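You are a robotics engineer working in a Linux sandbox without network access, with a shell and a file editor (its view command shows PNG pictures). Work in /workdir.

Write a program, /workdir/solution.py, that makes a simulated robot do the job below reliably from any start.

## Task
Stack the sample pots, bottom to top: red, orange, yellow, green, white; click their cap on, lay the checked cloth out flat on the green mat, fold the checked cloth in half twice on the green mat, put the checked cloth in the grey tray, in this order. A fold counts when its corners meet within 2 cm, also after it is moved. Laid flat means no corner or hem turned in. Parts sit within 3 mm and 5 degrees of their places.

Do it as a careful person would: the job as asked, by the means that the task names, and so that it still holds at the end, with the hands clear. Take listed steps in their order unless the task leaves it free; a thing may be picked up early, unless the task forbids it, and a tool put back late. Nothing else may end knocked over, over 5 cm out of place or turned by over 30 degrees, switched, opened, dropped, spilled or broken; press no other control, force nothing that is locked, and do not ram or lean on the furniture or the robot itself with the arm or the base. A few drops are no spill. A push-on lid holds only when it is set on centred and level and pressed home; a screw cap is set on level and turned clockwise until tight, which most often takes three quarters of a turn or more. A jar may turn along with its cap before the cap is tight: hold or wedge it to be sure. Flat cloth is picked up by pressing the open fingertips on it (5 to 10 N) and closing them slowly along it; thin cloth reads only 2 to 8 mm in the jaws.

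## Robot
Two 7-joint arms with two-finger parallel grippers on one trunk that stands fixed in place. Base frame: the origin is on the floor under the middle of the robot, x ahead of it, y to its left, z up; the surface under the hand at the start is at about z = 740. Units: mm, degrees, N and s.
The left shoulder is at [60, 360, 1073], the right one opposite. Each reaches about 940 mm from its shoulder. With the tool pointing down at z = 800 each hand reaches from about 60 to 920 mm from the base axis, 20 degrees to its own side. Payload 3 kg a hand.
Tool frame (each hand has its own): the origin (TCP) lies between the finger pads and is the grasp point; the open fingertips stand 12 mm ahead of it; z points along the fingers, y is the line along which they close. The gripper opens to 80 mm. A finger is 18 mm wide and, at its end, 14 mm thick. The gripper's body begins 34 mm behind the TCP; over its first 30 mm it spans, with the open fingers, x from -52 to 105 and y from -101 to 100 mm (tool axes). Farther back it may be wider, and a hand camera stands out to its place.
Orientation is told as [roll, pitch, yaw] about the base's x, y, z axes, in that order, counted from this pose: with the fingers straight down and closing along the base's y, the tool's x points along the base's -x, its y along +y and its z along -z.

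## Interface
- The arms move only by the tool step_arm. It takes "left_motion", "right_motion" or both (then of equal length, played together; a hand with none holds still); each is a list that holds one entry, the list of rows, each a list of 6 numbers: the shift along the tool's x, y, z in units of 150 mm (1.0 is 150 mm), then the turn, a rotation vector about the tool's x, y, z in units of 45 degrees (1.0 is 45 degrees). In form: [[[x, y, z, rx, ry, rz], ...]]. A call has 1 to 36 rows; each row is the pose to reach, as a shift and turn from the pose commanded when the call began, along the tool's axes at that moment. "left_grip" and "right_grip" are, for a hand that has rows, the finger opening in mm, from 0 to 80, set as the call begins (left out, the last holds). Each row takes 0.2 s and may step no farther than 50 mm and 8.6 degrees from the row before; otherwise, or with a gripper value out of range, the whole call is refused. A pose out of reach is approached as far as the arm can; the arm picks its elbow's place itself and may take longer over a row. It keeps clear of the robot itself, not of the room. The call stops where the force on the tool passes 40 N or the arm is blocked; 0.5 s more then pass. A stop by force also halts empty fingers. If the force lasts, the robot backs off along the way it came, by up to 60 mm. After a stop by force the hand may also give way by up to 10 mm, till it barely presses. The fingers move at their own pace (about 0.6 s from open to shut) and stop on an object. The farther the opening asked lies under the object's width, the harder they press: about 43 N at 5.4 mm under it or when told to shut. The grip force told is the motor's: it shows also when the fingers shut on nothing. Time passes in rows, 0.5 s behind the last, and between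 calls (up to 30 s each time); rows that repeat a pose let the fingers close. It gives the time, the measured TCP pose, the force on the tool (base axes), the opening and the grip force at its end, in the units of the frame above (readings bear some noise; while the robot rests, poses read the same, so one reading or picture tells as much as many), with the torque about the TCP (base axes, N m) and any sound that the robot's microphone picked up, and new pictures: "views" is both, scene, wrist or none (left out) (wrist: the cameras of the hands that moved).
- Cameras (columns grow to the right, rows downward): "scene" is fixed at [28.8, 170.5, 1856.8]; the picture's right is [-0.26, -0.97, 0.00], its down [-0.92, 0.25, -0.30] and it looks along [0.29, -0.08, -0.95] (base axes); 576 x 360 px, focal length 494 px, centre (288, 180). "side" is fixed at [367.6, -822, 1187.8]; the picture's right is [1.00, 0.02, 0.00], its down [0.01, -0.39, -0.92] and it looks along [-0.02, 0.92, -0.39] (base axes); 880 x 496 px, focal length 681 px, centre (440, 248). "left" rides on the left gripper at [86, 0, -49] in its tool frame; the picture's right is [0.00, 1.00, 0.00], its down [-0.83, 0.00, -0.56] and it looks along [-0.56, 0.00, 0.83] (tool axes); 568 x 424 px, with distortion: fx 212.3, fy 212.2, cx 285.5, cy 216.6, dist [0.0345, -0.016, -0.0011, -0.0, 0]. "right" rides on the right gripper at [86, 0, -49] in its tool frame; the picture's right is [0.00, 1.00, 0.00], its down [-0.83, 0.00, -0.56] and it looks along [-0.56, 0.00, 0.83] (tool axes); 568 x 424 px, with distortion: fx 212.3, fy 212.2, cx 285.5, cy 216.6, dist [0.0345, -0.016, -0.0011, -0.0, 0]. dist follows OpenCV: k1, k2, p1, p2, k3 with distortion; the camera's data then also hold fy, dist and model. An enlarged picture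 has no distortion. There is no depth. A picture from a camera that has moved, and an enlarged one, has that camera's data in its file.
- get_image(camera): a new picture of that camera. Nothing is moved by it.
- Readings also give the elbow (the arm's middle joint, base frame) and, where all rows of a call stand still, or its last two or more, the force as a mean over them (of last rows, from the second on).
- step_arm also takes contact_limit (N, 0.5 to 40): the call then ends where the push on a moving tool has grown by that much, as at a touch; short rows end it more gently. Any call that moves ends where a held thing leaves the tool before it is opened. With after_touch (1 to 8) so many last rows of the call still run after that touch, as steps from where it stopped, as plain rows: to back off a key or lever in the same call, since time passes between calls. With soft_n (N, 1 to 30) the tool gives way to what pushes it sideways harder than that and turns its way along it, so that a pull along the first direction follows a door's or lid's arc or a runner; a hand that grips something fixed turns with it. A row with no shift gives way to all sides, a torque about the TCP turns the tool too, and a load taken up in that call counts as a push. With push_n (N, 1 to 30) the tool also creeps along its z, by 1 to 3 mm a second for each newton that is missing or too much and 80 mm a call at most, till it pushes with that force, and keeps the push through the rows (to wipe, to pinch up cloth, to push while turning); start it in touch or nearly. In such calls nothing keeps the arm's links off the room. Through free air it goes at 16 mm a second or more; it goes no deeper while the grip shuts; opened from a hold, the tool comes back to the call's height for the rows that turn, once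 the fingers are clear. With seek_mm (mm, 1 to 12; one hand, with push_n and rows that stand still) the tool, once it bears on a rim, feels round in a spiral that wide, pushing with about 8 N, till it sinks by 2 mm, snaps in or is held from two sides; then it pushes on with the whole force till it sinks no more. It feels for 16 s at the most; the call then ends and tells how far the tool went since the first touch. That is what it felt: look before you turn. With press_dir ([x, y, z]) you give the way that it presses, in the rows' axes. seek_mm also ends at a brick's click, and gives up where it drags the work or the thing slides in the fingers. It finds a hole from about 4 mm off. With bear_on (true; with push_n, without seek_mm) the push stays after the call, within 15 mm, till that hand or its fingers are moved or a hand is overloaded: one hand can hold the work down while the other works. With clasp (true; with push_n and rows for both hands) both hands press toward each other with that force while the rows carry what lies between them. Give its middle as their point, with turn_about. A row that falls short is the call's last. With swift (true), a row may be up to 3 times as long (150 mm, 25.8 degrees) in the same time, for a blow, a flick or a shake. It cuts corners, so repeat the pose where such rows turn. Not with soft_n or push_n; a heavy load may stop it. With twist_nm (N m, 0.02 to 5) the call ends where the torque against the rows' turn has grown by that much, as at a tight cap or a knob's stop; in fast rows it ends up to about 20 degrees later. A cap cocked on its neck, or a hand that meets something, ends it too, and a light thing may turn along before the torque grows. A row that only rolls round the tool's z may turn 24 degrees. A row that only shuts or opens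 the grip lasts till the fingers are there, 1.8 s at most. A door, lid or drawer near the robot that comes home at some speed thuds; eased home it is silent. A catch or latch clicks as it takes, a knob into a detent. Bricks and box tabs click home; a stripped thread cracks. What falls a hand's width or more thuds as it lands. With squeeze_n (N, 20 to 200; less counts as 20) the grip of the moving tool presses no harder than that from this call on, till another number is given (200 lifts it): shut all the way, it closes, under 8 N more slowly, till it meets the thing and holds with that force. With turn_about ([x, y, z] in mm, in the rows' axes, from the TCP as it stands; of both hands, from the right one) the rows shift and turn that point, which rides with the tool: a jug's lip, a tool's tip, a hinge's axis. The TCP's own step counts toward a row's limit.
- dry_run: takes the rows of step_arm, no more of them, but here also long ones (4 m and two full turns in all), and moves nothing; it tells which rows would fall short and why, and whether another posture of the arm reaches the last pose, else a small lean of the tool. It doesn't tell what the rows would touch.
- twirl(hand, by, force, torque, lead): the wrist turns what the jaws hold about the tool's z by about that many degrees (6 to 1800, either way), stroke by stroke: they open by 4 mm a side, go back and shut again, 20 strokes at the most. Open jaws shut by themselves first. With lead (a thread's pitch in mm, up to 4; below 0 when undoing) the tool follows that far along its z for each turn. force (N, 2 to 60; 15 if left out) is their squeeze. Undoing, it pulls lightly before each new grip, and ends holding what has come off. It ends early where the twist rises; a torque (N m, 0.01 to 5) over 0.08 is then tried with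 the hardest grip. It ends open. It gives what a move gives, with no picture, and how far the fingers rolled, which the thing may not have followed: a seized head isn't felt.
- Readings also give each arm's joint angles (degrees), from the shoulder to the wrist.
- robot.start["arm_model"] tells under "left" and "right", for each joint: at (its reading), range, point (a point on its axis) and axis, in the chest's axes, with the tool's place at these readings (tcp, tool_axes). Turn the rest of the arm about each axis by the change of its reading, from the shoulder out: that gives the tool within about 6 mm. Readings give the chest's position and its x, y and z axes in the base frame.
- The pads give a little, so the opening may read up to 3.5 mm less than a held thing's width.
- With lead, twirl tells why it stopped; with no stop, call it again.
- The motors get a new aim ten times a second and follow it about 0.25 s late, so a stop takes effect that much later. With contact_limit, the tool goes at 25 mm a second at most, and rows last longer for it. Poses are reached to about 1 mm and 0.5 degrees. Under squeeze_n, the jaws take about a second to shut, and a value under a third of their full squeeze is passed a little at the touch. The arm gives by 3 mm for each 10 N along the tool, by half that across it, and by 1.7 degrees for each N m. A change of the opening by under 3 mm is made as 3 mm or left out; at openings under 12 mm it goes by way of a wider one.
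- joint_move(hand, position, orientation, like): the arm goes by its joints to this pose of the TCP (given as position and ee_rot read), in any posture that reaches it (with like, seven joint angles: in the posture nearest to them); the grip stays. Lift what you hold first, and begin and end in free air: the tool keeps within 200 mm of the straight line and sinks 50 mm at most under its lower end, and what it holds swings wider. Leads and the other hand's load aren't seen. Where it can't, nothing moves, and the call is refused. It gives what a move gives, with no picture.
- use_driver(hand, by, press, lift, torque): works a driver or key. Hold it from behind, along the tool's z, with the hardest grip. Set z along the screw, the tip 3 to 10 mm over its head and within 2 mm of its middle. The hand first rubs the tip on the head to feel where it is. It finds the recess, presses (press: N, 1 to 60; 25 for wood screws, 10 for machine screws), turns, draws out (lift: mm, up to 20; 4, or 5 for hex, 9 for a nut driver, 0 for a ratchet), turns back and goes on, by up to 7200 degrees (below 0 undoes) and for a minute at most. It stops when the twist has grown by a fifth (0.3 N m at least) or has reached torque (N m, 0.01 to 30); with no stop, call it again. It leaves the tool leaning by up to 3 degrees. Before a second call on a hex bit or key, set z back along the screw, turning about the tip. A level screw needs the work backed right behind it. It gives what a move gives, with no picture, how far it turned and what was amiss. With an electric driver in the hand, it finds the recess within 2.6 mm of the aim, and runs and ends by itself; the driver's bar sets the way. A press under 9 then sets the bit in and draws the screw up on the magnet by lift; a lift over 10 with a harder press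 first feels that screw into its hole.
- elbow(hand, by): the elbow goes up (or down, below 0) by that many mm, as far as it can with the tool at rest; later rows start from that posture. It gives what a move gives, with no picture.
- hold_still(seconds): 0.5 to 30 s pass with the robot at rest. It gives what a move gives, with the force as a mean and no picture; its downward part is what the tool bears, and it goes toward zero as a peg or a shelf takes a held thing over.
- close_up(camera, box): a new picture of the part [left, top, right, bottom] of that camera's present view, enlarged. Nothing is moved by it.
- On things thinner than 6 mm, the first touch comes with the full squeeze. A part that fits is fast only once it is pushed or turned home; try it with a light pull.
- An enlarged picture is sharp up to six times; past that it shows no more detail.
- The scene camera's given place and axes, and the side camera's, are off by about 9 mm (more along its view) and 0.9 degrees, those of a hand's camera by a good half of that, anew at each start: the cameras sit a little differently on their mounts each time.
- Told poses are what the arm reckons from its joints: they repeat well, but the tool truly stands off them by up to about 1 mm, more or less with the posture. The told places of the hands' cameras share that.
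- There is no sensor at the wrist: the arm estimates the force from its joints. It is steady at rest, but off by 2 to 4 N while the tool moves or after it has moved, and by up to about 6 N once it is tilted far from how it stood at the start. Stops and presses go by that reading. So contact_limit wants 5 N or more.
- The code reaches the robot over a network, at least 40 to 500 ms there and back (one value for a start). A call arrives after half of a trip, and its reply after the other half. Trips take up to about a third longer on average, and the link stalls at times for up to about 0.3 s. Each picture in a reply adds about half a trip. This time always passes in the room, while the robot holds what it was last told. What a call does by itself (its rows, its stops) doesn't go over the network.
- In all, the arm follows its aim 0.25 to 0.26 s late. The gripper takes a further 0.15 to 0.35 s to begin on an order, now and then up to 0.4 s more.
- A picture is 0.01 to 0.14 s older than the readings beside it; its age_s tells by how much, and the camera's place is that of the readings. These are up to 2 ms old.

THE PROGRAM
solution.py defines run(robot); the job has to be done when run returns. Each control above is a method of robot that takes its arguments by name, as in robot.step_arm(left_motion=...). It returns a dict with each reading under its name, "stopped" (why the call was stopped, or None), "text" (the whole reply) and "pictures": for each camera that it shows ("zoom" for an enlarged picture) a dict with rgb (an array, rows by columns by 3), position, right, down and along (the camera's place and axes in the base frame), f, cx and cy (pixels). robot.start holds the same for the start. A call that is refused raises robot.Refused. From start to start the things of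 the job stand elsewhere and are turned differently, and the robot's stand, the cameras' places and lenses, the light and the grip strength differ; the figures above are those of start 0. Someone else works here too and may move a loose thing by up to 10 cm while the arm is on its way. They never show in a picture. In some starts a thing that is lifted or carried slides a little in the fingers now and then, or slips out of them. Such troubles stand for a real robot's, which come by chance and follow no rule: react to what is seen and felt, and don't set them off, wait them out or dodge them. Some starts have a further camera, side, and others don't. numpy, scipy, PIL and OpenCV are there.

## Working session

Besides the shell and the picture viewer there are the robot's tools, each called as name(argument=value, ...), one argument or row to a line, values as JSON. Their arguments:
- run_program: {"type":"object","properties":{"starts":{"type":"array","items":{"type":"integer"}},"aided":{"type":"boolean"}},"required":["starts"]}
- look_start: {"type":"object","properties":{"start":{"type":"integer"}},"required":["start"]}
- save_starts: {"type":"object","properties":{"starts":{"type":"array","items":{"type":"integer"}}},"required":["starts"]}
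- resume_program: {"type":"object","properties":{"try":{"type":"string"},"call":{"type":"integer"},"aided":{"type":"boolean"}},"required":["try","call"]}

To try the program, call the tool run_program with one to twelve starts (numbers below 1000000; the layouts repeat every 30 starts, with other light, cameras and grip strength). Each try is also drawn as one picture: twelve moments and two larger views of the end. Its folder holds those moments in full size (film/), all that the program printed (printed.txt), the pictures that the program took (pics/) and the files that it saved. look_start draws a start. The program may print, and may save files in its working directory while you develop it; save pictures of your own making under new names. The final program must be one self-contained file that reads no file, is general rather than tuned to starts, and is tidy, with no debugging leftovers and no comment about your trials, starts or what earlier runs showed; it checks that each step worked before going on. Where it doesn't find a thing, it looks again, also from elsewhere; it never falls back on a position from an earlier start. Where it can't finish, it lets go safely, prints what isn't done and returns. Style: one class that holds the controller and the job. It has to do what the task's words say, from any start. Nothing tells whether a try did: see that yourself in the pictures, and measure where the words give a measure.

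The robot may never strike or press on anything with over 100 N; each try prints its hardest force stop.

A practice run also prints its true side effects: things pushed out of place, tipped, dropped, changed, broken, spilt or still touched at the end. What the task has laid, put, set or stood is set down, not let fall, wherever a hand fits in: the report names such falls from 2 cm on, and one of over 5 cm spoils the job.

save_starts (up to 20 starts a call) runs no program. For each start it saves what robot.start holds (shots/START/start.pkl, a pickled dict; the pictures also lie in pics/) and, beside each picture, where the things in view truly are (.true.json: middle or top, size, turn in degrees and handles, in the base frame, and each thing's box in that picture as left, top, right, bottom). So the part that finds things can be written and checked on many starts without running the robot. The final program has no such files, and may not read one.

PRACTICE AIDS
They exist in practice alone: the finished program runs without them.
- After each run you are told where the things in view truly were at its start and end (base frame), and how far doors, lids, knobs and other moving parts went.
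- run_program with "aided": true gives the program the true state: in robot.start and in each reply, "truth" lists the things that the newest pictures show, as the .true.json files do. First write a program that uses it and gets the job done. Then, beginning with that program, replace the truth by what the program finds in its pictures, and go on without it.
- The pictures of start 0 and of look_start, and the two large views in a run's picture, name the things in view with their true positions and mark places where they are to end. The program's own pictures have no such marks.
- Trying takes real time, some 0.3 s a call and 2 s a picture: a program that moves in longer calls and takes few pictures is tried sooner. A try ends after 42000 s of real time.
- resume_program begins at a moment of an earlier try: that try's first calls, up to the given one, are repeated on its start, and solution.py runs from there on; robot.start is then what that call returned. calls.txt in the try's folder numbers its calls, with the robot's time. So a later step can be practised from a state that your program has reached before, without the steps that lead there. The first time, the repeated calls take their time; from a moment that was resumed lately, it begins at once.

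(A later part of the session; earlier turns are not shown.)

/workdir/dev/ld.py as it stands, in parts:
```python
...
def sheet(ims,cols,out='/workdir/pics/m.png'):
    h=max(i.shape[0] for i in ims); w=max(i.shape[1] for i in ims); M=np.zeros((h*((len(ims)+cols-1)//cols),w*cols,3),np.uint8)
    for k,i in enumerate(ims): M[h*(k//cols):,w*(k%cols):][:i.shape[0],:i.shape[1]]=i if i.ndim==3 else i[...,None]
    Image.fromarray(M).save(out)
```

```bash
cd /workdir; cat src/g_spread.py; cat dev/dbg.py dev/mk.sh dev/res.py dev/sub.py dev/ev.sh dev/lg.sh
```

```text
    # Handling the cloth

    def see_cloth(self, hand):
        """The cloth as this hand's camera shows it from where it is."""
        picture = self.picture(hand)
        cloth = find_cloth(picture, self.mat)
        if cloth is not None:
            pixels = project(picture, cloth[::20])[0]
            box = np.clip([pixels.min(0) - 12, pixels.max(0) + 12], 0, picture["rgb"].shape[1::-1])
            picture = self.picture(hand, [int(edge) for edge in box.ravel()])
            cloth = find_cloth(picture, self.mat)
        if cloth is None:
            raise Setback("the cloth is not in view")
        log('cloth', len(cloth) / LONG / SHORT, *sides_of(cloth), self.robot.cloth())
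        self.corners = clean_corners(picture, cloth)
        return cloth

    def overview(self):
        self.travel({"left": [self.raised("left", 880), (self.mat + [62, 0, 390], tool(0, 24))]})
        self.untwist("left")
        return self.see_cloth("left")

    def edge_seen(self, hand, edge, inward):
        """Where the cloth's edge crosses the line that runs inward through a point close to it."""
        line = at(edge, TABLE + 3) + np.arange(30, -40, -0.5)[:, None] * inward
        rgb = colours_at(self.picture(hand), line[:, None] + np.arange(-6, 7)[:, None] * np.cross(inward, Z))[0]
        bare = cloth_coloured(rgb).mean(1) < 0.5
        if bare[0] or not bare.any():
            raise Setback("the cloth's edge is not where it was")
        log('edge', hand, (line[bare.argmax()] - edge) @ inward)
        return at(line[bare.argmax()], TABLE)

    def holds_cloth(self, hand):
        return 0.6 < self.opening(hand) < 25 and self.state[hand + "_gripper_force"] > 2

    def press(self, poses, depth):
        """Lowers the fingertips on to what lies under these poses, and then that much deeper."""
        self.travel({hand: (point + 14 * Z, axes) for hand, (point, axes) in poses.items()}, step=25)
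        pressed = {}
        for hand, (point, axes) in poses.items():
            self.move({hand: (point - 7 * Z, axes)}, step=1.5, contact_limit=5, pressing=True)
            pressed[hand] = at(point, self.place(hand)[2] - depth), axes
        self.move(pressed, step=1.5, pressing=True)
        return pressed

    def pinch(self, edges, bite, roll=1.5, pitch=15):
        """Pinches up the cloth at (point, inward) edges, with one finger on the mat and the other a bite inside."""
        gap = 8
        for _ in range(3):
            poses = {}
            for hand, (edge, inward) in edges.items():
                axes = pointed(tool(nearest_turn(bearing(inward) + 90, 20 * SIDE[hand], 180), pitch), inward, roll)
                poses[hand] = tcp_over(at(edge, TABLE) + inward * (bite - gap) / 2, axes), axes
            self.travel({hand: [self.raised(hand, 850), (at(point, 850), axes)] for hand, (point, axes) in poses.items()},
                        grip=bite + gap, squeeze_n=200)
            for hand, (edge, inward) in edges.items():
                poses[hand] = poses[hand][0] + self.edge_seen(hand, edge, inward) - at(edge, TABLE), poses[hand][1]
            pressed = self.press(poses, 3)
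            for opening in (*np.arange(bite + gap - 5, 11, -5), 0):
                self.move(pressed, grip=opening, pressing=True)
            for _ in range(3):
                if any(self.state[hand + "_gripper_force"] < 12 for hand in edges):
                    self.move(pressed, grip=0, rest=2, pressing=True)
            edges = {hand: edge for hand, edge in edges.items() if not self.holds_cloth(hand)}
            if not edges:
                return
            bite += 4
        raise Setback("the cloth could not be pinched up")

    def let_go(self, *hands):
        self.set_grip(hands, 40)
        self.move({hand: self.raised(hand, 880) for hand in hands})

    def put_down(self):
        """Lays whatever a hand still holds down on the mat, and brings both hands clear."""
        holding = [hand for hand in HANDS if self.holds_cloth(hand)]
        if holding:
            self.park(*(hand for hand in HANDS if hand not in holding))
            spots = {hand: self.mat + (140 * SIDE[hand] - 30) * Y for hand in holding}
            for _ in range(3):
                if not self.move({hand: [self.raised(hand, 900), (at(spots[hand], max(900, self.place(hand)[2])), tool()),
                                         (spots[hand] + 50 * Z, tool())] for hand in holding}, step=30):
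                    break
        self.let_go(*HANDS)
        self.park(*HANDS)

    # Spreading the cloth

    @property
    def lane(self):
        """The y of the line along the mat that suits the reach of both arms."""
        return np.clip(320, self.mat[1] - 55, self.mat[1] + 40)

    def awkwardness(self, hand, point):
        """How far a point lies outside the part of the table where this hand pinches well."""
        reach = np.linalg.norm((point - SHOULDER[hand])[:2])
        return max(0, 310 - reach, reach - 775, outside(point, self.mat + 30 * X, 0, MAT + [100, -80]))

    def best_corner(self, hand, holder=None):
        """The best of the corners last seen, if possible the one at a long hem's length from the hand that holds on."""
        def worth(corner):
            point, _, score = corner
            misfit = abs(np.linalg.norm(point - self.place(holder)) - LONG + 15) if holder else 0
            return score - misfit / 400 - self.awkwardness(hand, point) / 60

        return max(self.corners, key=worth)

    def abreast(self, span, *stations):
        """Ways for both hands, this far apart across the mat, through (x, z, lean of the fingers towards x) stations."""
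        return {hand: [(np.array([x, self.lane + side * span / 2, z]), pointed(tool(90 * side, 15), X, lean))
                       for x, z, lean in stations] for hand, side in SIDE.items()}

    def stretch(self, station, widest):
        """Lifts the cloth that both hands hold and draws it taut; returns how far apart they then are."""
        span = np.clip(np.linalg.norm(self.place("left") - self.place("right")), 290, min(widest, 460)) - 20
        self.travel(self.abreast(span, (560, 950, 0), station), step=35, grip=0)
        self.move(self.abreast(widest, station), step=3, contact_limit=6)
        if not all(self.holds_cloth(hand) for hand in HANDS):
            raise Setback("the cloth slipped out of a hand")
        log('span', np.linalg.norm(self.place("left") - self.place("right")))
        return np.linalg.norm(self.place("left") - self.place("right"))

    def take_two_corners(self):
        """Casts the cloth over the mat from one corner until another lies open for the right hand."""
        self.pinch({"left": self.best_corner("left")[:2]}, 30, pitch=25)
        end = np.array([770, self.lane + 90, TABLE])
        for yaw in (0, 60, -60):
            start, *swing = [(end - back * heading(35) + height * Z, tool(yaw))
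                             for back, height in ((220, 555), (320, 550), (420, 550), (520, 550), (420, 500), (0, 60))]
            self.park("right")
            self.travel({"left": [self.raised("left", 900), start]}, grip=0, rest=4)
            self.travel({"left": swing}, step=SWIFT, rest=1)
            self.travel({"right": (np.array([540, self.lane - 120, 1030]), tool(0, 20))})
            self.see_cloth("right")
            *corner, score = self.best_corner("right", "left")
            if score > 0.62:
                break
        self.pinch({"right": corner}, 30)

    def fling(self):
        """Flings the cloth away from both hands, so that what hung lowest lies open on the far side."""
        span = self.stretch((380, 1180, 0), np.hypot(LONG, SHORT) - 40)
        top = TABLE + np.interp(span, [SHORT - 10, SHORT + 10, LONG + 10, LONG + 50], [LONG, SHORT, SHORT, 290]) + 45
        self.travel(self.abreast(0.92 * span, (370, top, 0)), rest=3)
        self.travel(self.abreast(0.92 * span, (460, top, 5), (550, top, 10), (640, top, 15), (540, top - 50, 10),
                                 (340, TABLE + 35, 0)), step=SWIFT, rest=1)
        self.let_go("left")

    def lay_flat(self, hem):
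        """Takes the far hem, flings the cloth towards the robot and lays the hem down again on the far side."""
        self.pinch(hem, 26)
        span = self.stretch((610, 1140, 0), LONG - 2 * HEM_INSET + 24) - 4
        self.travel(self.abreast(span, (520, 1140, -7), (430, 1140, -14), (340, 1140, -20), (440, 1090, -15),
                                 (640, TABLE + 40, -5)), step=SWIFT, rest=1)
        self.travel(self.abreast(span, (660, TABLE + 19, -5)), step=10)
        self.set_grip(HANDS, 14)
        self.move({hand: self.shifted(hand, 30 * X + 6 * Z) for hand in HANDS}, step=8)
        self.park("right")

    def spread(self):
        """Works the hands from corner to corner until a long hem lies open, and lays the cloth out by that hem."""
        flings = 0
        for _ in range(ROUNDS):
            try:
                cloth = self.overview()
                hem = far_long_hem(self.corners)
                if lies_flat(cloth) and not self.holds_cloth("right"):
                    return cloth
                if hem:
                    self.let_go("right")
                    self.lay_flat(hem)
                    continue
                if self.holds_cloth("right") and flings < 2:
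                    self.pinch({"left": self.best_corner("left", "right")[:2]}, 30, pitch=25)
                else:
                    self.let_go("right")
                    self.park("right")
                    self.take_two_corners()
                    flings = 0
                self.fling()
                flings += 1
            except Setback as setback:
                log('SETBACK', setback)
                self.put_down()
        raise GiveUp("the cloth did not come to lie flat")

# ---- development only
import builtins, pickle, time, re, traceback, sys
np.set_printoptions(precision=1,suppress=True,linewidth=200)
def log(*a):
    with open('log.txt','a') as f: builtins.print(*a,file=f)
class Spy:
    def __init__(s,r):
        s.r=r; s.start=r.start; s.Refused=r.Refused; s.truth={}; s.n=0; s.t=0; s.note(r.start)
    def note(s,o):
        for t in o.get('truth') or []: s.truth[t['name']+('_top' if 'top' in t else '')]=t
    def cloth(s):
        t=s.truth.get('checked cloth')
        return f"{np.array(t['own_corners']).astype(int).tolist()} {t['lies_open']}" if t else ''
    def __getattr__(s,name):
        def f(**k):
            o=getattr(s.r,name)(**k); s.n+=1; s.note(o)
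            fr=sys._getframe(1); names=[]
            while fr and len(names)<2:
                if fr.f_code.co_name not in('move','travel','set_grip','<dictcomp>','<listcomp>','w'): names.append(fr.f_code.co_name)
                fr=fr.f_back
            if 'left_position' in o and name!='dry_run':
                s.t=o['time_s']
                hs=[h for h in HANDS if h+'_motion' in k or k.get('hand')==h]
                ex=[l for l in o['text'].split('\n') if not l.startswith(('left_','right_','time_s','chest','left joints','right joints'))]
                ex=re.sub(r'the force on the tool changed by as much.*|; the commanded pose is now the measured one|\(the readings are from after the stop\)|approached as far as the arm can|stops so far[^N]*N','',' '.join(ex))
                log(f"#{s.n} {o['time_s']} {'<'.join(names)}",*[f"{h[0]}{np.array(o[h+'_position'])} {np.array(o[h+'_ee_rot'])} F{o[h+'_force'][2]} o{o[h+"_opening"]} g{o[h+"_gripper_force"]:.0f} j3={o[h+'_joint angles'][2]:.0f}" for h in hs],ex)
            return o
        return f
def keep(job,name,obj):
    pickle.dump((obj,dict(job.robot.truth),job.mat,{h:job.pose(h) for h in HANDS}),open(f'{job.robot.n:03d}_{name}.pkl','wb'))
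_picture=Job.picture
def picture(self,hand,box=None):
    p=_picture(self,hand,box); self.first=getattr(self,"first",None) or p; keep(self,sys._getframe(1).f_code.co_name,p); return p
Job.picture=picture
def shot(j,name,p,half,cam='side'):
    pic=j.robot.start['pictures'].get(cam) if 'pictures' in j.robot.start else None
    if pic is None:
        try: pic=list(j.robot.get_image(camera=cam)['pictures'].values())[0]; j.robot.start.setdefault('pictures',{})[cam]=pic
        except Exception: return
    (u,v),_=project(pic,p); r=half*pic['f']/((p-pic['position'])@np.array(pic['along'])); hh,ww=pic['rgb'].shape[:2]
    o=j.robot.close_up(camera=cam,box=[int(max(0,u-r)),int(max(0,v-r)),int(min(ww,u+r)),int(min(hh,v+r))])
    cv2.imwrite(f'{j.robot.n:03d}_{name}.png',list(o['pictures'].values())[0]['rgb'][...,::-1]); log('shot',name,j.robot.cloth())
_see=Job.see_cloth
def see_cloth(self,hand):
    self.first=None
    try: return _see(self,hand)
    finally:
        p=self.first; g=level_grid(self.mat+2*Z,(260,310),1.5); im=colours_at(p,g)[0].copy()
        for c in self.robot.truth.get('checked cloth',{}).get('own_corners',[]):
            cv2.circle(im,(int((c[1]-g[0,0,1])/1.5),int((c[0]-g[0,0,0])/1.5)),3,(0,255,255),-1)
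        cv2.imwrite(f'{self.robot.n:03d}_top.png',im[...,::-1])
Job.see_cloth=see_cloth
# usage: sh dev/mk.sh <<EOF  (run function on stdin)
cd /workdir; cat src/[a-y]_*.py dev/dbg.py - > solution.py; python3 -m py_compile solution.py && rm -rf __pycache__
exec(open('/workdir/dev/ld.py').read())
# prints the first lines of run() for resuming a try
d=sys.argv[1]; f=sorted(glob.glob(d+'/*see_cloth.pkl'))[0]; p,T,mat,pose=pickle.load(open(f,'rb'))
out={}
for f in sorted(glob.glob(d+'/*.pkl')):
    if 'get_bear' in f: continue
    p,T,mat,pose=pickle.load(open(f,'rb'))
    h=min(HANDS,key=lambda h:np.linalg.norm(pose[h][0]-p['position']))
    if h in out: continue
    for g in glob.glob(d+f'/pics/*{h}.png'):
        q=json.load(open(g[:-4]+'.json'))
        if np.linalg.norm(q['position']-p['position'])<25 and np.array_equal(np.array(Image.open(g).convert('RGB')),p['rgb']):
            A=axes_of(q); out[h]=np.r_[(p['position']-q['position'])@A,turn_between(A,axes_of(p))].round(3).tolist(); break
print(f"def run(robot):\n    j=Job(Spy(robot)); j.mat=np.array({mat.round(1).tolist()}); j.mount={{h:np.array(v) for h,v in {out}.items()}}")
def sub(f,a,b):
    f='/workdir/src/'+f; s=open(f).read(); assert a in s,(f,a); open(f,'w').write(s.replace(a,b))
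def between(f,a,b,new):
    f='/workdir/src/'+f; s=open(f).read(); i=s.index(a); k=s.index(b,i) if b else len(s); open(f,'w').write(s[:i]+new+s[k:])
# events of runs
for d in "$@"; do echo "== $d"; grep -E "^span|SETBACK|FLAT|FOLD|DONE|left the tool|END|limit at|blocked|meet|GIVE" $d/log.txt | sed -E 's/([0-9]\.[0-9]{2})[0-9]+/\1/g; s/ [lr]\[.*j3=[-0-9]+//; s/stopped in row [0-9]+ //; s/the force on the tool passed its //; s/the held thing //' | cut -c1-150 | tr '\n' ';'; echo; done
# usage: lg.sh dir from to
awk -v a=$2 -v b=$3 '/^#/{n=substr($1,2)+0} n>=a&&n<=b' $1/log.txt | sed -E 's/([0-9])\.[0-9]? *([] ])/\1\2/1; s/([0-9]\.[0-9]{2})[0-9]+/\1/g; s/ +/ /g; s/<[a-z_]+//; s/ j3=[-0-9]+//g' | python3 -c "
import sys,re
for l in sys.stdin: print(re.sub(r'\[[^\[\]]*\]',lambda m:re.sub(r'\.\d*','',m.group(0)),l.rstrip())[:190])"
```

```bash
cd /workdir; cat src/c_pots.py src/f_pots.py; cat dev/r_pots.py dev/r_spread.py dev/ld.py dev/h0.txt dev/tops.py dev/z.py dev/t7.py dev/L; ls runs | tail -30; ls
```

```text
# Pots and cap

def edge_field(rgb, blur, faint):
    """Edge strength from 0 to 1 at each pixel, as a complex number whose angle is twice that of the edge's normal."""
    light = cv2.GaussianBlur(np.log(rgb.astype(np.float32) + 12), (0, 0), blur)
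    light -= 0.5 * light.mean(2, keepdims=True)
    slope = np.gradient(light, axis=1) + 1j * np.gradient(light, axis=0)
    return (slope ** 2).sum(2) / ((np.abs(slope) ** 2).sum(2) + faint ** 2)


def looks_of(picture, top):
    """How red and how blue the rim round a top is, and 1 if its middle is black, else 0."""
    round_it = np.array([heading(angle) for angle in range(0, 360, 6)])
    middle, rim, beside = np.log(colours_at(picture, top + np.array([12, 24.3, 34])[:, None, None] * round_it)[0] + 6.0)
    red, _, blue = np.median(rim - rim[:, [1]], axis=0)
    return np.array([red, blue, np.median(middle.max(1)) < np.percentile(beside[:, 1], 70) - 0.15])


def find_rims(picture, middle, reach):
    """The round tops of a pot's size on the level of the middle, the clearest first."""
    grid = level_grid(middle, np.add(reach, POT_RADIUS + 4))
    rgb, seen = colours_at(picture, grid)
    offset = np.arange(-30, 31)[None, :] + 1j * np.arange(-30, 31)[:, None]
    ring = np.exp(2j * np.angle(offset) - (np.abs(offset) - POT_RADIUS) ** 2)
    field = edge_field(rgb, 0.8, 0.03) * seen
    match = (correlate(field.real, ring.real) + correlate(field.imag, ring.imag)) / np.abs(ring).sum()
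    peaks = (match > 0.62) & (match == ndimage.maximum_filter(match, 61))
    return list(grid[peaks][np.argsort(-match[peaks])])


def find_parts(picture, middle, reach):
    """The top and the looks of each pot, and of the cap, that stands on the level of the middle."""
    for height in (POT_HEIGHT, CAP_HEIGHT):
        for top in find_rims(picture, middle + height * Z, reach):
            looks = looks_of(picture, top)
            if looks[2] == (height == CAP_HEIGHT):
                yield top, looks


def name_parts(parts, names):
    """Gives these names to the parts whose looks suit them best when all are taken together."""
    if not parts:
        return {}
    misfit = np.array([[np.linalg.norm(looks - PARTS[name]) for _, looks in parts] for name in names])
    return {names[row]: parts[col][0] for row, col in zip(*optimize.linear_sum_assignment(np.minimum(misfit, 0.5) ** 2))
            if misfit[row, col] < 0.5}


def fit_rim(picture, name, top, reach):
    """The shift of a top, within this reach, at which the visible edges of its rim fit the picture best."""
    out = np.array([heading(angle) for angle in range(0, 360, 8)])
    facing = (out @ (picture["position"] - top) > POT_RADIUS)[:, None]
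    if name == "cap":
        points = POT_RADIUS * out - np.where(facing, 11, 3) * Z
    else:
        points = np.r_[POT_RADIUS * out - 8 * facing * Z, 22.5 * out - 6 * ~facing * Z]
    points = top + np.stack([points, points + 0.01 * np.cross(Z, points)])
    field = edge_field(picture["rgb"], 1.2, 0.02)
    scale = picture["f"] / np.linalg.norm(picture["position"] - top)
    best, spans = np.zeros(3), np.array(reach, float)
    for _ in range(6):
        smooth = ndimage.gaussian_filter(field, max(1.0, scale * spans[0] / 8))
        steps = np.meshgrid(*(np.linspace(-span, span, 7) if span else [0] for span in spans))
        tries = best + np.stack(steps, -1).reshape(-1, 3)
        pixels = project(picture, points[:, None] + tries[:, None])[0]
        found = ndimage.map_coordinates(smooth, [pixels[0, ..., 1], pixels[0, ..., 0]], order=1)
        clearness = -(found * np.exp(-2j * np.angle((pixels[1] - pixels[0]) @ [1, 1j]))).real.mean(1)
        best, spans = tries[clearness.argmax()], spans / 2
    return best


    # The pots

    def survey(self, *offsets):
        """Brings the right hand's camera over one place after the other, given from the mat, and yields them."""
        for offset in offsets:
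            middle = self.mat + at(offset, 0)
            self.travel({"right": [self.raised("right", 990), (middle + [60, -20, 300], tool(0, 28))]}, grip=80)
            self.untwist("right")
            yield middle

    def locate_tray(self):
        for middle in self.survey((100, -420), (30, -380), (130, -330)):
            self.tray = find_rectangle(self.picture("right"), tray_coloured, middle + TRAY_RIM * Z,
                                       range(-30, 31, 2), TRAY)
            if self.tray:
                return
        raise GiveUp("the grey tray was not found")

    def locate_parts(self, names):
        """The tops of the parts that are still loose; the first of the names has to be among them."""
        parts = []
        for middle in self.survey((-80, -400), (100, -440), (-100, -200), (-160, -470)):
            for top, looks in find_parts(self.picture("right", [130, 20, 440, 250]), middle, (200, 260)):
                known = [other for other, _ in parts] + self.stack[:1]
                if all(np.linalg.norm((top - other)[:2]) > 45 for other in known):
                    parts.append((top + TRAY_FLOOR * Z * (outside(top, *self.tray) < 0), looks))
            tops = name_parts(parts, names)
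            if len(tops) == len(names):
                return tops
        raise Setback("not all loose pots were found")

    def room_round(self, points, tops):
        """How far these points are from the tray's rim and from the pots with these tops."""
        return min([np.abs(outside(points, *self.tray) + 3).min() - 3]
                   + [np.linalg.norm((points - top)[..., :2], axis=-1).min() - POT_RADIUS for top in tops])

    def sight(self, name, top, axes):
        """Measures a top from close by, always from the same place beside it so that errors cancel.

        Returns its place on the expected level, and how much higher it seems to be.
        """
        self.travel({"right": (top - 50 * axes[:, 0] + 70 * Z, axes)})
        picture = self.picture("right", [175, 60, 395, 225])
        rims = find_rims(picture, top, (12, 12))
        if not rims or np.linalg.norm(rims[0] - top) > 12:
            raise Setback(f"the {name} part is not where it was")
        return (rims[0] + fit_rim(picture, name, rims[0], (3, 3, 0)), fit_rim(picture, name, rims[0], (4, 4, 8))[2])

    def take_part(self, name, top, axes):
        """Grips a part by its rim and lifts it clear of the others; returns where the TCP is from its top."""
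        self.travel({"right": [(top + 45 * Z, axes), (top + 18 * Z, axes)]}, step=25, grip=64, squeeze_n=50)
        self.travel({"right": (top + (1.0 if name == "cap" else -8.0) * Z, axes)}, step=4, contact_limit=8)
        hold = self.place("right") - top
        self.set_grip(["right"], 0, rest=3)
        if abs(self.opening("right") - 2 * POT_RADIUS + 1) > 3:
            raise Setback(f"the {name} part is not in the jaws")
        self.travel({"right": self.shifted("right", 52 * Z)}, step=15)
        return hold - (hold @ axes[:, 1]) * axes[:, 1]

    def lower_part(self, seat, axes):
        """Lowers the held part until it bears; returns how far above its seat the TCP then is."""
        self.travel({"right": [(at(seat, self.aim["right"][0][2]), axes), (seat + 18 * Z, axes)]}, step=20)
        aim = at(self.aim["right"][0] + seat - self.place("right"), seat[2])
        stopped = self.move({"right": [(aim + 12 * Z, axes), (aim - 8 * Z, axes)]}, step=1.5, contact_limit=6)
        if not stopped or self.opening("right") < 40:
            raise Setback("the part did not come to bear")
        return self.place("right")[2] - seat[2]

    def release_part(self):
        self.set_grip(["right"], 66, rest=2)
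        self.move({"right": self.shifted("right", 50 * Z)}, step=20)

    def carry_part(self, point, axes):
        """Carries the held part level and low, and changes its height only beside the stack."""
        here = self.aim["right"][0]
        beside = max(here, point, key=lambda end: end[0]) - 110 * X
        self.travel({"right": [(at(beside, here[2]), axes), (at(beside, point[2]), axes), (point, axes)]}, step=30)

    def click_cap(self):
        """Presses down on the cap; tells whether it was heard to snap in."""
        before = self.aim["right"]
        for force in (24, 33):
            self.move({"right": self.shifted("right", -25 * Z)}, step=1, contact_limit=force, pressing=True)
            heard = self.state["text"].partition("heard")[2]
            self.move({"right": before}, step=5)
            if "snap" in heard or "click" in heard:
                return True
        return False

    def add_part(self, names):
        """Puts the first of the loose parts on the stack, which is built behind the tray, out of the cloth's way."""
        name, stack_axes = names[0], tool(-50)
        height = CAP_HEIGHT if name == "cap" else POT_HEIGHT
        others = self.locate_parts(names)
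        home = others.pop(name)
        fingers = np.array([(x, y, 0) for x in (-9, 9) for y in (-50, -33, 33, 50)])
        home_axes = max((tool(yaw) for yaw in sorted(range(-75, 91, 15), key=abs)),
                        key=lambda axes: min(10, self.room_round(home + fingers @ axes.T, others.values())))
        home = self.sight(name, home, home_axes)[0]
        if self.stack:
            goal = self.stack[-1] + (height - NESTING) * Z
        else:
            sites = [self.mat + [x, y, POT_HEIGHT] for y in (-510, -400) for x in (255, 280)]
            goal = max(sites, key=lambda site: min(55, self.room_round(site, others.values())))
        hold = self.take_part(name, home, home_axes)
        self.carry_part(goal + 45 * Z, stack_axes)
        if self.stack:
            self.stack[-1] = self.sight("topmost", self.stack[-1], stack_axes)[0]
            goal = at(self.stack[-1] + np.clip(self.stack[0] - self.stack[-1], -0.3, 0.3), goal[2])
        short = self.lower_part(goal + hold, stack_axes)
        log('short', short, hold)
        if short < (4.5 if name == "cap" else 2.5) or not self.stack:
            clicked = name != "cap" or self.click_cap()
            self.release_part()
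            top, rise = self.sight(name, goal, stack_axes)
            log('placed', name, top - goal, rise, clicked)
            if not self.stack or (clicked and np.linalg.norm(top - goal) < 2.5 and abs(rise) < 4):
                self.stack.append(top)
                return
            hold = self.take_part(name, top, stack_axes)
        self.travel({"right": self.raised("right", goal[2] + 30)}, step=15)
        rest = at(self.tray[0], TABLE + TRAY_FLOOR + height)
        self.carry_part(rest + 50 * Z, stack_axes)
        self.lower_part(rest + hold, stack_axes)
        raise Setback(f"the {name} part did not settle in its seat")

    def stack_pots(self):
        self.locate_tray()
        names = list(PARTS)
        for index in range(len(names)):
            for _ in range(10):
                try:
                    self.add_part(names[index:])
                    break
                except Setback as reason:
                    log('SETBACK', reason)
                    self.release_part()
            else:
                raise GiveUp(f"the {names[index]} part could not be stacked")

def run(robot):
    j=Job(Spy(robot)); j.get_bearings(); T=j.robot.truth
    try: j.stack_pots(); j.park('right')
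    finally:
        log('END mat',j.mat,'tray',j.tray,T['grey tray']['centre'])
        log('END',*[f"{k[0]}{t['centre']}{t['tilt']}" for k,t in T.items() if 'pot' in k])
def run(robot):
    j=Job(Spy(robot)); j.get_bearings()
    for k in range(2):
        try: j.spread(); log('FLAT'); break
        except Setback as e: log('SETBACK',e); j.put_down()
import glob,pickle,json,sys,time
from PIL import Image
exec(''.join(open(f).read() for f in sorted(glob.glob('/workdir/src/[a-d]_*.py'))))
np.set_printoptions(precision=2,suppress=True,linewidth=200)
def load(f):
    p=json.load(open(f[:-4]+'.json')); p['position']=np.array(p['position']); p['rgb']=np.array(Image.open(f).convert('RGB')); return p
def sheet(ims,cols,out='/workdir/pics/m.png'):
    h=max(i.shape[0] for i in ims); w=max(i.shape[1] for i in ims); M=np.zeros((h*((len(ims)+cols-1)//cols),w*cols,3),np.uint8)
    for k,i in enumerate(ims): M[h*(k//cols):,w*(k%cols):][:i.shape[0],:i.shape[1]]=i if i.ndim==3 else i[...,None]
    Image.fromarray(M).save(out)
def run(robot):
    j=Job(Spy(robot)); j.mat=np.array([498.1, 294.9, 740.0]); j.mount={h:np.array(v) for h,v in {'left': [3.806, 1.426, 10.89, -0.519, -0.215, 0.095], 'right': [-3.359, -5.221, 6.333, 0.008, -0.259, -0.065]}.items()}
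exec(open('/workdir/dev/ld.py').read())
# usage: tops.py cell cols dirs...   one row of top views per run
cell=float(sys.argv[1]); cols=int(sys.argv[2]); ims=[]
for d in sys.argv[3:]:
    for f in sorted(glob.glob(d+'/*see_cloth.pkl')) if not d.endswith('.pkl') else [d]:
        p,T,mat,pose=pickle.load(open(f,'rb'))
        if 'dist' in p and np.any(p['dist']): continue
        g=level_grid(mat+2*Z,(250,300),cell); im=colours_at(dict(p,rgb=cv2.GaussianBlur(p['rgb'],(0,0),.6*cell)),g)[0].copy()
        if 'checked cloth' in T:
            for c in T['checked cloth']['own_corners']:
                cv2.circle(im,(int((c[1]-g[0,0,1])/cell),int((c[0]-g[0,0,0])/cell)),2,(0,255,255),-1)
        cv2.putText(im,f.split('start')[1].split('_')[0],(2,12),0,.45,(255,255,0)); ims.append(im)
    while len(ims)%cols and not d.endswith('.pkl'): ims.append(ims[-1]*0)
sheet(ims,cols)
exec(open('/workdir/dev/ld.py').read())
# usage: z.py cols scale dirs : shots and zoomed cloth views in order
ims=[]
for d in sys.argv[3:]:
    for f in sorted(glob.glob(d+'/[0-9]*')) if not d.endswith('.pkl') else [d]:
        if f.endswith('see_cloth.pkl'):
            p,T,*_=pickle.load(open(f,'rb'))
            if 'dist' in p and np.any(p['dist']): continue
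            im=p['rgb']; t=str(T.get('checked cloth',{}).get('lies_open'))
        elif f.endswith('.png') and not f.endswith('top.png'): im=np.array(Image.open(f).convert('RGB')); t=''
        else: continue
        s=float(sys.argv[2])*min(568/im.shape[1],430/im.shape[0]); im=cv2.resize(im,None,fx=s,fy=s,interpolation=cv2.INTER_AREA)
        cv2.putText(im,f.split('runs/')[1].replace('_start',':').split('_')[0]+' '+t,(2,12),0,.45,(255,255,0)); ims.append(im)
sheet(ims,int(sys.argv[1]))
exec(open('/workdir/dev/ld.py').read())
import time
cell=float(sys.argv[1]); cols=int(sys.argv[2]); ims=[]; S=[]
for d in sys.argv[3:]:
    for f in sorted(glob.glob(d+'/*see_cloth.pkl')):
        p,T,mat,pose=pickle.load(open(f,'rb'))
        if 'dist' in p and np.any(p['dist']): continue
        g=level_grid(mat+2*Z,(250,300),cell); im=colours_at(dict(p,rgb=cv2.GaussianBlur(p['rgb'],(0,0),.6*cell)),g)[0].copy()
        P=lambda c:(int((c[1]-g[0,0,1])/cell),int((c[0]-g[0,0,0])/cell))
        cl=find_cloth(p,mat); t=time.time(); cs=clean_corners(p,cl); t=time.time()-t
        tc=np.array(T['checked cloth']['own_corners']) if T else np.zeros((1,3))
        for c in tc: cv2.circle(im,P(c),2,(0,255,255),-1)
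        for c,i,s in cs:
            S.append((s,np.linalg.norm((tc-c)[:,:2],axis=1).min()))
            if s>.35: cv2.line(im,P(c),P(c+30*i),(0,0,255),1); cv2.putText(im,'%d'%(100*s),P(c-25*i+[10,-20,0]),0,.45,(255,255,0))
        cv2.putText(im,f.split('start')[1].split('_')[0],(2,12),0,.4,(255,255,255)); ims.append(im)
S=np.array(S); print(t)
print('true',np.sort(S[S[:,1]<10,0]*100).astype(int)); print('false',np.sort(S[S[:,1]>=10,0]*100).astype(int)[-25:])
sheet(ims[:56],cols)
#!/bin/sh
ls -d /workdir/runs/$(ls /workdir/runs | tail -1 | cut -c1-3)_* | sed 's|/workdir/||'
029_start0
029_start1
029_start13
029_start3
029_start7
029_start8
030_start0
030_start1
030_start3
030_start7
030_start8
031_start0
031_start1
031_start13
031_start3
031_start7
031_start8
032_start0
032_start13
032_start15
032_start18
032_start19
032_start3
032_start7
032_start9
033_start0
034_start0
035_start0
036_start15
037_start0
dev
pics
runs
shots
solution.py
src
start0
summ.py
```

```bash
cd /workdir; ls runs | head -60 | tr '\n' ' '; echo; ls runs/021* runs/022* | head -60 | tr '\n' ' '; cat dev/cl0.py
```

```text
002_start0 003_start0 004_start0 005_start1 005_start13 005_start3 005_start7 006_start7 007_start7 008_start7 009_start8 010_start10 010_start15 010_start3 011_start0 011_start1 011_start10 011_start15 011_start3 011_start8 012_start7 013_start7 014_start7 015_start7 016_start7 017_start7 018_start7 019_start7 020_start7 021_start7 022_start7 023_start7 024_start10 024_start11 024_start17 024_start2 024_start4 024_start9 025_start11 025_start17 025_start3 026_start10 026_start18 026_start3 026_start41 026_start5 026_start8 028_start0 028_start3 028_start7 028_start8 029_start0 029_start1 029_start13 029_start3 029_start7 029_start8 030_start0 030_start1 030_start3 
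runs/021_start7: 00_downL.png 01_fold1.png 02_pinch2.png 03_peak.png 04_near.png 05_down.png 06_fold2.png 07_end.png calls.txt film film.png log.txt pics printed.txt solution.py  runs/022_start7: 00_pinch.png 01_up.png 02_over.png 03_over.png 04_down.png 05_end.png 06_end.png calls.txt film film.png log.txt pics printed.txt solution.py import builtins
def print(*a):
    with open('log.txt','a') as f: builtins.print(*a,file=f)
def tilted(yaw,lean_dir=None,lean=0):
    R=ori(0,0,yaw)
    if lean:
        d=np.r_[lean_dir[:2],0]/np.linalg.norm(lean_dir[:2])
        R=Rot.from_rotvec(np.cross([0,0,-1],d)*lean,degrees=True).as_matrix()@R
    return R
def unit(v): return v/np.linalg.norm(v)
def P(p,z): return V(p[0],p[1],z)
class C(B):
    my=395
    def cl(s,tag=''):
        t=s.truth['checked cloth']; c=np.array(t['own_corners']); print('   cloth',tag,c.astype(int).tolist(),t['lies_open'],t['top_z'],np.linalg.norm(c-np.roll(c,-1,0),axis=1).round()); return c
    def press(s,g,opening=36,depth=2.0):
        s.move({h:[(V(*s.cmd[h][0][:2],max(860,s.cmd[h][0][2])),None),(V(*p[:2],860),R),(V(*p[:2],766),R)] for h,(p,R) in g.items()},grip=opening)
        for h,(p,R) in g.items():
            s.move({h:(V(*p[:2],744),R)},contact_limit=6,step=3)
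        s.move({h:(s.pos(h)-V(0,0,depth),None) for h in g},tag='press')
    def pinch(s,g,opening=36,depth=2.0,**k):
        s.press(g,opening,depth)
        s.move({h:(None,None) for h in g},grip=0,tag='shut',**k)
    def shot(s,name,cam,box=None):
        o=s.call('close_up',camera=cam,box=box) if box else s.call('get_image',camera=cam)
        cv2.imwrite(f'{s.n:02d}_{name}.png',list(o['pictures'].values())[0]['rgb'][...,::-1]); s.n+=1
    def top(s,name):
        my=s.my
        s.move({h:[(V(*s.cmd[h][0][:2],max(860,s.cmd[h][0][2])),None),g] for h,g in(('left',([500,my,1130],ori(0,20,0))),('right',([450,my-400,1000],ori())))})
        p=s.call('close_up',camera='left',box=[115,20,455,275])['pictures']['zoom']
        im,seen=top_view(p,(250,my-310),(750,my+310),740)
        cv2.imwrite(f'{s.n:02d}_{name}.png',im[...,::-1]); s.n+=1
        return s.cl(name)
H=('left','right'); SG={'left':1,'right':-1}
def tipoff(R):
    """TCP minus lowest fingertip edge middle"""
    x=R[:,0]; z=R[:,2]
    return -(12*z-9*x*np.clip(x[2]*10,-1,1))
class D(C):
    def top(s,name):
        my=s.my
        s.move({h:[(V(*s.cmd[h][0][:2],max(860,s.cmd[h][0][2])),None),g] for h,g in(('left',([560,my,1130],ori(0,24,0))),('right',([450,my-450,1000],ori())))})
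        p=s.call('close_up',camera='left',box=[115,20,455,275])['pictures']['zoom']
        im,seen=top_view(p,(250,my-310),(750,my+310),740)
        cv2.imwrite(f'{s.n:02d}_{name}.png',im[...,::-1]); s.n+=1
        return s.cl(name)
    def nip(s,g,opening=36,depth=2.5,slack=0):
        "g: hand -> (point, R, inward)"
        at={h:P(p,740)+tipoff(R) for h,(p,R,_) in g.items()}
        s.move({h:[(P(s.cmd[h][0],max(860,s.cmd[h][0][2])),None),(P(at[h],860),g[h][1]),(at[h]+V(0,0,12),None)] for h in g},grip=opening,squeeze_n=200,tag='over')
        for h in g: s.move({h:(at[h]-V(0,0,6),None)},contact_limit=5,step=1.5,tag='touch')
        s.move({h:(s.pos(h)-V(0,0,depth),None) for h in g},step=1.5,tag='press')
        if slack: s.move({h:(P(s.cmd[h][0],s.pos(h)[2]-depth)+g[h][2]*slack,None) for h in g},step=6,tag='slack')
        o=s.move({h:(None,None) for h in g},grip=0,tag='shut')
        for h in g: print('   joints',h,[round(a) for a in o[h+'_joint angles']])
        s.cl('shut'); return o
def rolled(R,inward,a):
    "lower the outer finger"
    return Rot.from_rotvec(np.cross([0,0,-1],inward)*a,degrees=True).as_matrix()@R
def zoom_at(b,name,cam,p,half):
    pic=list(b.call('get_image',camera=cam)['pictures'].values())[0]
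    (u,v),_=project(pic,p); r=half*pic['f']/((p-pic['position'])@pic['along'])
    hh,ww=pic['rgb'].shape[:2]
    b.shot(name,cam,[int(max(0,u-r*1.33)),int(max(0,v-r)),int(min(ww,u+r*1.33)),int(min(hh,v+r))])
M7={'left':V(.63,3.45,7.47,-.05,.57,.1),'right':V(4.57,-1.06,6.05,.09,.36,-.33)}
def hem_along(b,h,p,inward):
    pic=remounted(b.call('get_image',camera=h)['pictures'][h],M7[h])
    t=np.arange(-50,60,.5); side=np.cross(inward,[0,0,1])
    pts=P(p,743)+t[:,None,None]*inward+np.arange(-8,9,2)[None,:,None]*side
    px,_=project(pic,pts); rgb=cv2.remap(pic['rgb'],px.astype(np.float32),None,cv2.INTER_LINEAR).astype(float).mean(1)
    m=rgb[:,0]>rgb[:,1]; k=np.nonzero(~m)[0].max()
    return P(p,740)+t[k]*inward
def bite(b,g,a=26,gap=13,roll=1.2,depth=3.5):
    o=b.nip({h:(p+inw*(a-gap)/2,rolled(R,inw,roll),inw) for h,(p,R,inw) in g.items()},opening=a+gap,depth=depth)
    assert all(o[h+'_opening']>0.5 for h in g)
def bite(b,g,a=26,gap=8,roll=1.5,depth=2.0,stp=5):
    R={h:rolled(R,inw,roll) for h,(p,R,inw) in g.items()}
    at={h:P(p,740)+inw*(a-gap)/2+tipoff(R[h]) for h,(p,_,inw) in g.items()}
    b.move({h:[(P(b.cmd[h][0],max(860,b.cmd[h][0][2])),None),(P(at[h],860),R[h]),(at[h]+V(0,0,14),None)] for h in g},grip=a+gap,squeeze_n=200,tag='over')
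    z={}
    for h in g: b.move({h:(at[h]-V(0,0,6),R[h])},contact_limit=5,step=1.5,tag='touch'); z[h]=b.pos(h)[2]
    goal={h:(P(at[h],z[h]-depth),R[h]) for h in g}
    b.move(goal,step=1.5,tag='press')
    for w in list(np.arange(a+gap-stp,11,-stp))+[0]:
        o=b.move(goal,grip=float(w),tag='shut' if w==0 else '')
    b.cl('shut')
    assert all(o[h+'_opening']>0.5 for h in g)
```

```bash
cd /workdir; for r in 019 020 021 022; do echo "--- $r"; awk '/^def run/{p=1} p' runs/${r}_start7/solution.py; done; echo; for r in 036_start15 037_start0; do echo "--- $r"; awk '/^def run/{p=1} p' runs/${r}/solution.py | tail -n +3; done
```

```text
--- 019
def run(robot):
    b=D(robot); h='left'
    b.move({'right':(V(450,-350,1000),None)})
    trials=[(a,g,d,sq) for a in (33,41,50) for g,d,sq in ((-5,3.5,200),(-5,3.5,40),(-9,3.5,200),(-5,1.5,200))]
    for n,(a,g,d,sq) in enumerate(trials):
        c=b.cl(); e=unit((c[2]-c[1])*V(1,1,0)); out=np.cross(e,[0,0,1])
        p=c[1+n%2]+out*(70+15*(n//2%3)); inw=e*(1-2*(n%2))
        yaw=np.degrees(np.arctan2(out[1],out[0]))
        R=ori(0,20,yaw)
        b.move({h:[(P(b.cmd[h][0],max(800,b.cmd[h][0][2])),None),(P(p,800),ori(0,20,yaw))]},grip=60)
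        p=hem_along(b,h,p,inw)
        at=p+inw*(a-g)/2+tipoff(R)
        b.move({h:(at+V(0,0,10),R)},grip=a+g,squeeze_n=200)
        b.move({h:(at-V(0,0,6),None)},contact_limit=5,step=1.5)
        o=b.move({h:(b.pos(h)-V(0,0,d),None)},step=1.5); f=o[h+'_force'][2]; z=b.pos(h)[2]
        o=b.move({h:(None,None)},grip=0,squeeze_n=sq,hold=4); o1=o[h+'_opening']; f2=o[h+'_force'][2]; st=o['stopped']
        o=b.move({h:(at+V(0,0,25),None)},step=10)
        b.shot(f'{a}_{g}_{d}_{sq}',h,[165,170,405,350])
        o2=o[h+'_opening']
        b.move({h:(at+V(0,0,5),None)},step=10)
        b.move({h:(None,None)},grip=20,squeeze_n=200)
        b.move({h:(at+V(0,0,5)-inw*55,None)},step=12)
        c=b.cl()
        print('T',n%2,'a,g,d,sq',a,g,d,sq,'z',z,'F',f,f2,'open',o1,o2,(st or '')[-90:-50],c[0]-c[1],c[3]-c[2])
    b.top('end')
--- 020
def run(robot):
    b=D(robot); h='left'
    b.move({'right':(V(450,-350,1000),None)})
    trials=[(30,8,2.5,5),(30,8,1.5,5),(42,8,2,5),(42,8,1.2,5),(42,8,2,99),(42,8,1.2,99),(55,8,1.4,99),(55,8,1.4,5),(68,-8,0,99),(68,-8,0,5)]
    for n,(a,g,ro,stp) in enumerate(trials):
        c=b.cl(); e=unit((c[3]-c[0])*V(1,1,0)); out=np.cross(e,[0,0,1])
        p=c[3*(n%2)]-out*(50+15*(n//2%3)); inw=e*(1-2*(n%2))
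        yaw=np.degrees(np.arctan2(out[1],out[0]))
        R=rolled(ori(0,0,yaw),inw,ro)
        b.move({h:[(P(b.cmd[h][0],max(800,b.cmd[h][0][2])),None),(P(p,800),ori(0,20,yaw))]},grip=60)
        p=hem_along(b,h,p,inw)
        at=p+inw*(a-g)/2+tipoff(R)
        b.move({h:(at+V(0,0,10),R)},grip=a+g,squeeze_n=200)
        b.move({h:(at-V(0,0,6),None)},contact_limit=5,step=1.5)
        o=b.move({h:(b.pos(h)-V(0,0,2.5),None)},step=1.5); f=o[h+'_force'][2]; z=b.pos(h)[2]; L=[]
        for w in list(np.arange(a+g-stp,11,-stp))+[0]:
            o=b.move({h:(P(at,z-2.5),R)},grip=float(w)); L.append((o[h+'_position'][2],o[h+'_force'][2]) if not o['stopped'] else 'STOP')
        o1=o[h+'_opening']
        o=b.move({h:(at+V(0,0,50)+inw*20,None)},step=15); c1=b.cl()
        b.shot(f'{a}_{g}_{ro}_{stp}',h,[135,130,435,350])
        o2=o[h+'_opening']
        b.move({h:(at+V(0,0,5),None)},step=15)
        b.move({h:(None,None)},grip=20,squeeze_n=200)
        b.move({h:(at+V(0,0,5)-inw*55,None)},step=12)
        c=b.cl()
        print('T',n%2,'a,g,ro,stp',a,g,ro,stp,'z',z,'F',f,L[0],L[-1],L.count('STOP'),'open',o1,o2,c1[:,2],c[0]-c[1],c[3]-c[2])
    b.top('end')
--- 021
def run(robot):
    b=D(robot)
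    b.press({'left':(V(560,480),ori(3,0,0)),'right':(V(560,220),ori(0,15,-90))},opening=20,depth=1)
    b.move({h:(b.cmd[h][0]+V(35,0,0),None) for h in H},step=4,tag='drag')
    c=b.cl()
    i=np.argsort(-c[:,0]); near=dict(zip(H,sorted(i[:2],key=lambda k:-c[k,1]))); far=dict(zip(H,sorted(i[2:],key=lambda k:-c[k,1])))
    X=V(-1,0,0); Z=V(0,0,1); R={h:ori(0,15,90*SG[h]) for h in H}
    bite(b,{h:(c[near[h]]+V(0,-10*SG[h],0),R[h],X) for h in H},a=20); c=b.cl()
    p0={h:b.pos(h) for h in H}; p1={h:P(c[far[h]]-18*X+V(0,-10*SG[h],0),745)+tipoff(R[h]) for h in H}
    b.move({h:[(p0[h]+20*X+40*Z,R[h]),(P((p0[h]+p1[h])/2,755+140),R[h])] for h in H},step=25,tag='peak',grip=0); b.cl()
    b.move({h:(p1[h]-50*X+50*Z,R[h]) for h in H},step=20,tag='near'); c=b.cl()
    p1={h:P(c[far[h]]-18*X+V(0,-10*SG[h],0),745)+tipoff(R[h]) for h in H}
    b.move({h:(p1[h],R[h]) for h in H},step=12,tag='down'); b.cl()
    b.shot('downL','left')
    b.move({h:(None,None) for h in H},grip=14); b.cl()
    b.move({h:(p1[h]+45*X,None) for h in H},step=8); b.cl()
    c=b.top('fold1')
    h='left'; Y=V(0,-1,0); Q=ori(0,0,0)
    xm=c[:,0].mean()+75; yl=c[:,1].max(); yr=c[:,1].min()
    b.move({'right':(V(450,-350,1000),None)})
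    bite(b,{h:(V(xm,yl,740),Q,Y)},a=30,roll=2.5); c=b.cl(); yr=c[:,1].min()
    b.shot('pinch2',h)
    p0=b.pos(h); p1=V(xm,yr+24,759)
    b.move({h:[(p0+V(0,-20,40),Q),(P((p0+p1)/2,755+160),Q)]},step=25,tag='peak',grip=0); b.cl()
    zoom_at(b,'peak','side',V(xm,350,820),150)
    b.move({h:(p1+V(0,50,50),Q)},step=20,tag='near'); c=b.cl()
    zoom_at(b,'near','side',V(xm,200,780),100)
    b.move({h:(p1,Q)},step=12,tag='down'); b.cl()
    zoom_at(b,'down','side',V(xm,200,780),100)
    b.move({h:(None,None)},grip=16); b.cl()
    b.move({h:(p1+V(0,-50,0),None)},step=8); b.cl()
    b.top('fold2')
    zoom_at(b,'end','side',V(xm,200,780),100)
--- 022
def run(robot):
    b=D(robot); h='right'
    b.move({'left':(V(500,560,1000),ori())})
    Q=ori(0,0,0); Y=V(0,1,0)
    b.press({h:(V(425,200),ori(0,0,90))},opening=70,depth=0.5)
    b.move({h:(b.cmd[h][0]+V(165,0,0),None)},step=10,tag='drag')
    c=b.cl(); xm=c[:,0].mean()+80
    bite(b,{h:(V(xm,c[:,1].min(),740),Q,Y)},a=42,roll=3.2); c=b.cl()
    b.shot('pinch',h)
    p0=b.pos(h); p1=V(582,-67,764)+95*V(-.208,-.978,0); Q1=ori(0,0,-12)
    b.move({h:[(p0+V(0,15,50),Q),(p0+V(0,0,90),Q)]},step=15,tag='up',grip=0); b.cl()
    b.shot('up',h)
    b.move({h:[(V(590,-30,850),Q1),(p1+V(10,45,50),Q1)]},step=20,tag='over'); b.cl()
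    b.shot('over',h); zoom_at(b,'over','side',V(580,-60,780),130)
    b.move({h:(p1,Q1)},step=10,tag='down'); b.cl()
    b.shot('down',h)
    b.move({h:(None,None)},grip=22); b.cl()
    b.move({h:(p1+V(0,0,120),None)},step=15); b.cl()
    zoom_at(b,'end','side',V(580,-60,760),110)
    b.move({h:(V(600,-67,950),ori(0,25,0))}); b.shot('end',h)

--- 036_start15
    full=np.linalg.norm(j.place('left')-j.place('right'))
    top=TABLE+SHORT+45
    def A(span,yaw,*st):
        w=j.abreast(span,*st); w['right']=[(p,pointed(pointed(tool(yaw),Y,15),X,s[2])) for (p,_),s in zip(w['right'],st)]; return w
    for yaw,k,strong in ((-90,.97,0),(-90,.97,1),(0,.97,0),(0,.97,1),(80,.97,0),(80,.97,1)):
        span=k*full
        j.move(A(span,yaw,(480,top,0),(330,top+20*strong,0)),rest=3)
        if strong: j.move(A(span,yaw,(420,top,0),(540,top+20,15),(640,top+70,30),(600,top+20,25),(340,TABLE+35,0)),step=SWIFT,rest=1)
        else: j.move(A(span,yaw,(440,top,5),(545,top,10),(640,top,15),(540,top-50,10),(340,TABLE+35,0)),step=SWIFT,rest=1)
        shot(j,f'y{yaw}s{strong}',np.array([520,y,740.]),270,cam='scene')
--- 037_start0
    full=np.linalg.norm(j.place('left')-j.place('right'))
    top=TABLE+SHORT+45
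    def A(span,yaw,*st):
        w=j.abreast(span,*st); w['right']=[(p,pointed(pointed(tool(yaw),Y,15),X,s[2])) for (p,_),s in zip(w['right'],st)]; return w
    for yaw,k,strong in ((-90,.97,0),(-90,.97,1),(0,.97,0),(0,.97,1),(80,.97,0),(80,.97,1)):
        span=k*full
        j.move(A(span,yaw,(480,top,0),(330,top+20*strong,0)),rest=3)
        if strong: j.move(A(span,yaw,(420,top,0),(540,top+20,15),(640,top+70,30),(600,top+20,25),(340,TABLE+35,0)),step=SWIFT,rest=1)
        else: j.move(A(span,yaw,(440,top,5),(545,top,10),(640,top,15),(540,top-50,10),(340,TABLE+35,0)),step=SWIFT,rest=1)
        shot(j,f'y{yaw}s{strong}',np.array([520,y,740.]),270,cam='scene')
```

```bash
cd /workdir; grep cloth runs/022_start7/log.txt | tail -3; grep cloth runs/021_start7/log.txt | head -20; python3 - <<'E'
exec(open('/workdir/dev/ld.py').read())
ims=[np.array(Image.open(f).convert('RGB')) for f in ['runs/021_start7/01_fold1.png','runs/021_start7/06_fold2.png','runs/022_start7/05_end.png','runs/022_start7/06_end.png']]
sheet([cv2.resize(i,None,fx=400/i.shape[1],fy=400/i.shape[1],interpolation=cv2.INTER_AREA) for i in ims],4)
E
```

```text
   cloth  [[479, -162, 761], [485, -160, 748], [483, -144, 780], [479, -160, 768]] 0.23 781.0 [14. 36. 20.  7.]
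   cloth  [[476, -163, 747], [479, -159, 745], [479, -154, 770], [475, -163, 759]] 0.24 779.0 [ 5. 25. 15. 12.]
   cloth  [[473, -161, 748], [476, -157, 745], [478, -159, 763], [473, -163, 749]] 0.26 772.0 [ 6. 18. 15.  2.]
   cloth  [[682, 150, 741], [328, 152, 741], [330, 565, 741], [684, 559, 749]] 0.98 749.0 [354. 413. 354. 409.]
   cloth shut [[677, 160, 741], [338, 160, 741], [352, 575, 741], [679, 544, 757]] 0.98 757.0 [339. 415. 329. 384.]
   cloth  [[677, 160, 741], [338, 160, 741], [352, 575, 741], [679, 544, 757]] 0.98 757.0 [339. 415. 329. 384.]
   cloth  [[516, 147, 877], [338, 162, 741], [349, 574, 741], [523, 551, 889]] 0.59 889.0 [225. 412. 230. 404.]
   cloth  [[406, 154, 800], [338, 162, 741], [349, 574, 741], [419, 560, 810]] 0.53 810.0 [ 90. 412.  99. 406.]
   cloth  [[354, 158, 753], [337, 162, 741], [336, 575, 741], [366, 558, 760]] 0.51 760.0 [ 21. 413.  39. 400.]
   cloth  [[350, 160, 755], [337, 163, 741], [337, 575, 741], [361, 558, 760]] 0.52 760.0 [ 19. 412.  35. 398.]
   cloth  [[342, 160, 745], [337, 163, 741], [336, 575, 741], [340, 564, 744]] 0.52 752.0 [  7. 412.  12. 404.]
   cloth fold1 [[342, 160, 745], [337, 163, 741], [336, 575, 741], [341, 564, 748]] 0.52 752.0 [  7. 412.  14. 404.]
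   cloth shut [[341, 177, 745], [335, 180, 741], [343, 591, 741], [344, 582, 754]] 0.5 757.0 [  8. 411.  16. 405.]
   cloth  [[341, 177, 745], [335, 180, 741], [343, 591, 741], [344, 582, 754]] 0.5 757.0 [  8. 411.  16. 405.]
   cloth  [[341, 177, 745], [335, 180, 741], [369, 426, 885], [357, 420, 898]] 0.3 915.0 [  8. 287.  19. 288.]
   cloth  [[341, 177, 745], [335, 180, 741], [362, 289, 784], [354, 284, 802]] 0.27 816.0 [  8. 120.  20. 122.]
   cloth  [[342, 168, 745], [336, 171, 741], [348, 232, 748], [349, 222, 771]] 0.26 775.0 [ 8. 63. 25. 60.]
   cloth  [[342, 168, 745], [336, 170, 741], [344, 222, 762], [344, 200, 772]] 0.26 775.0 [ 7. 57. 24. 42.]
   cloth  [[341, 129, 745], [336, 131, 741], [345, 170, 771], [343, 145, 768]] 0.26 780.0 [ 7. 50. 25. 28.]
   cloth fold2 [[341, 129, 745], [336, 131, 741], [341, 135, 760], [340, 133, 745]] 0.26 761.0 [ 7. 20. 15.  4.]
```

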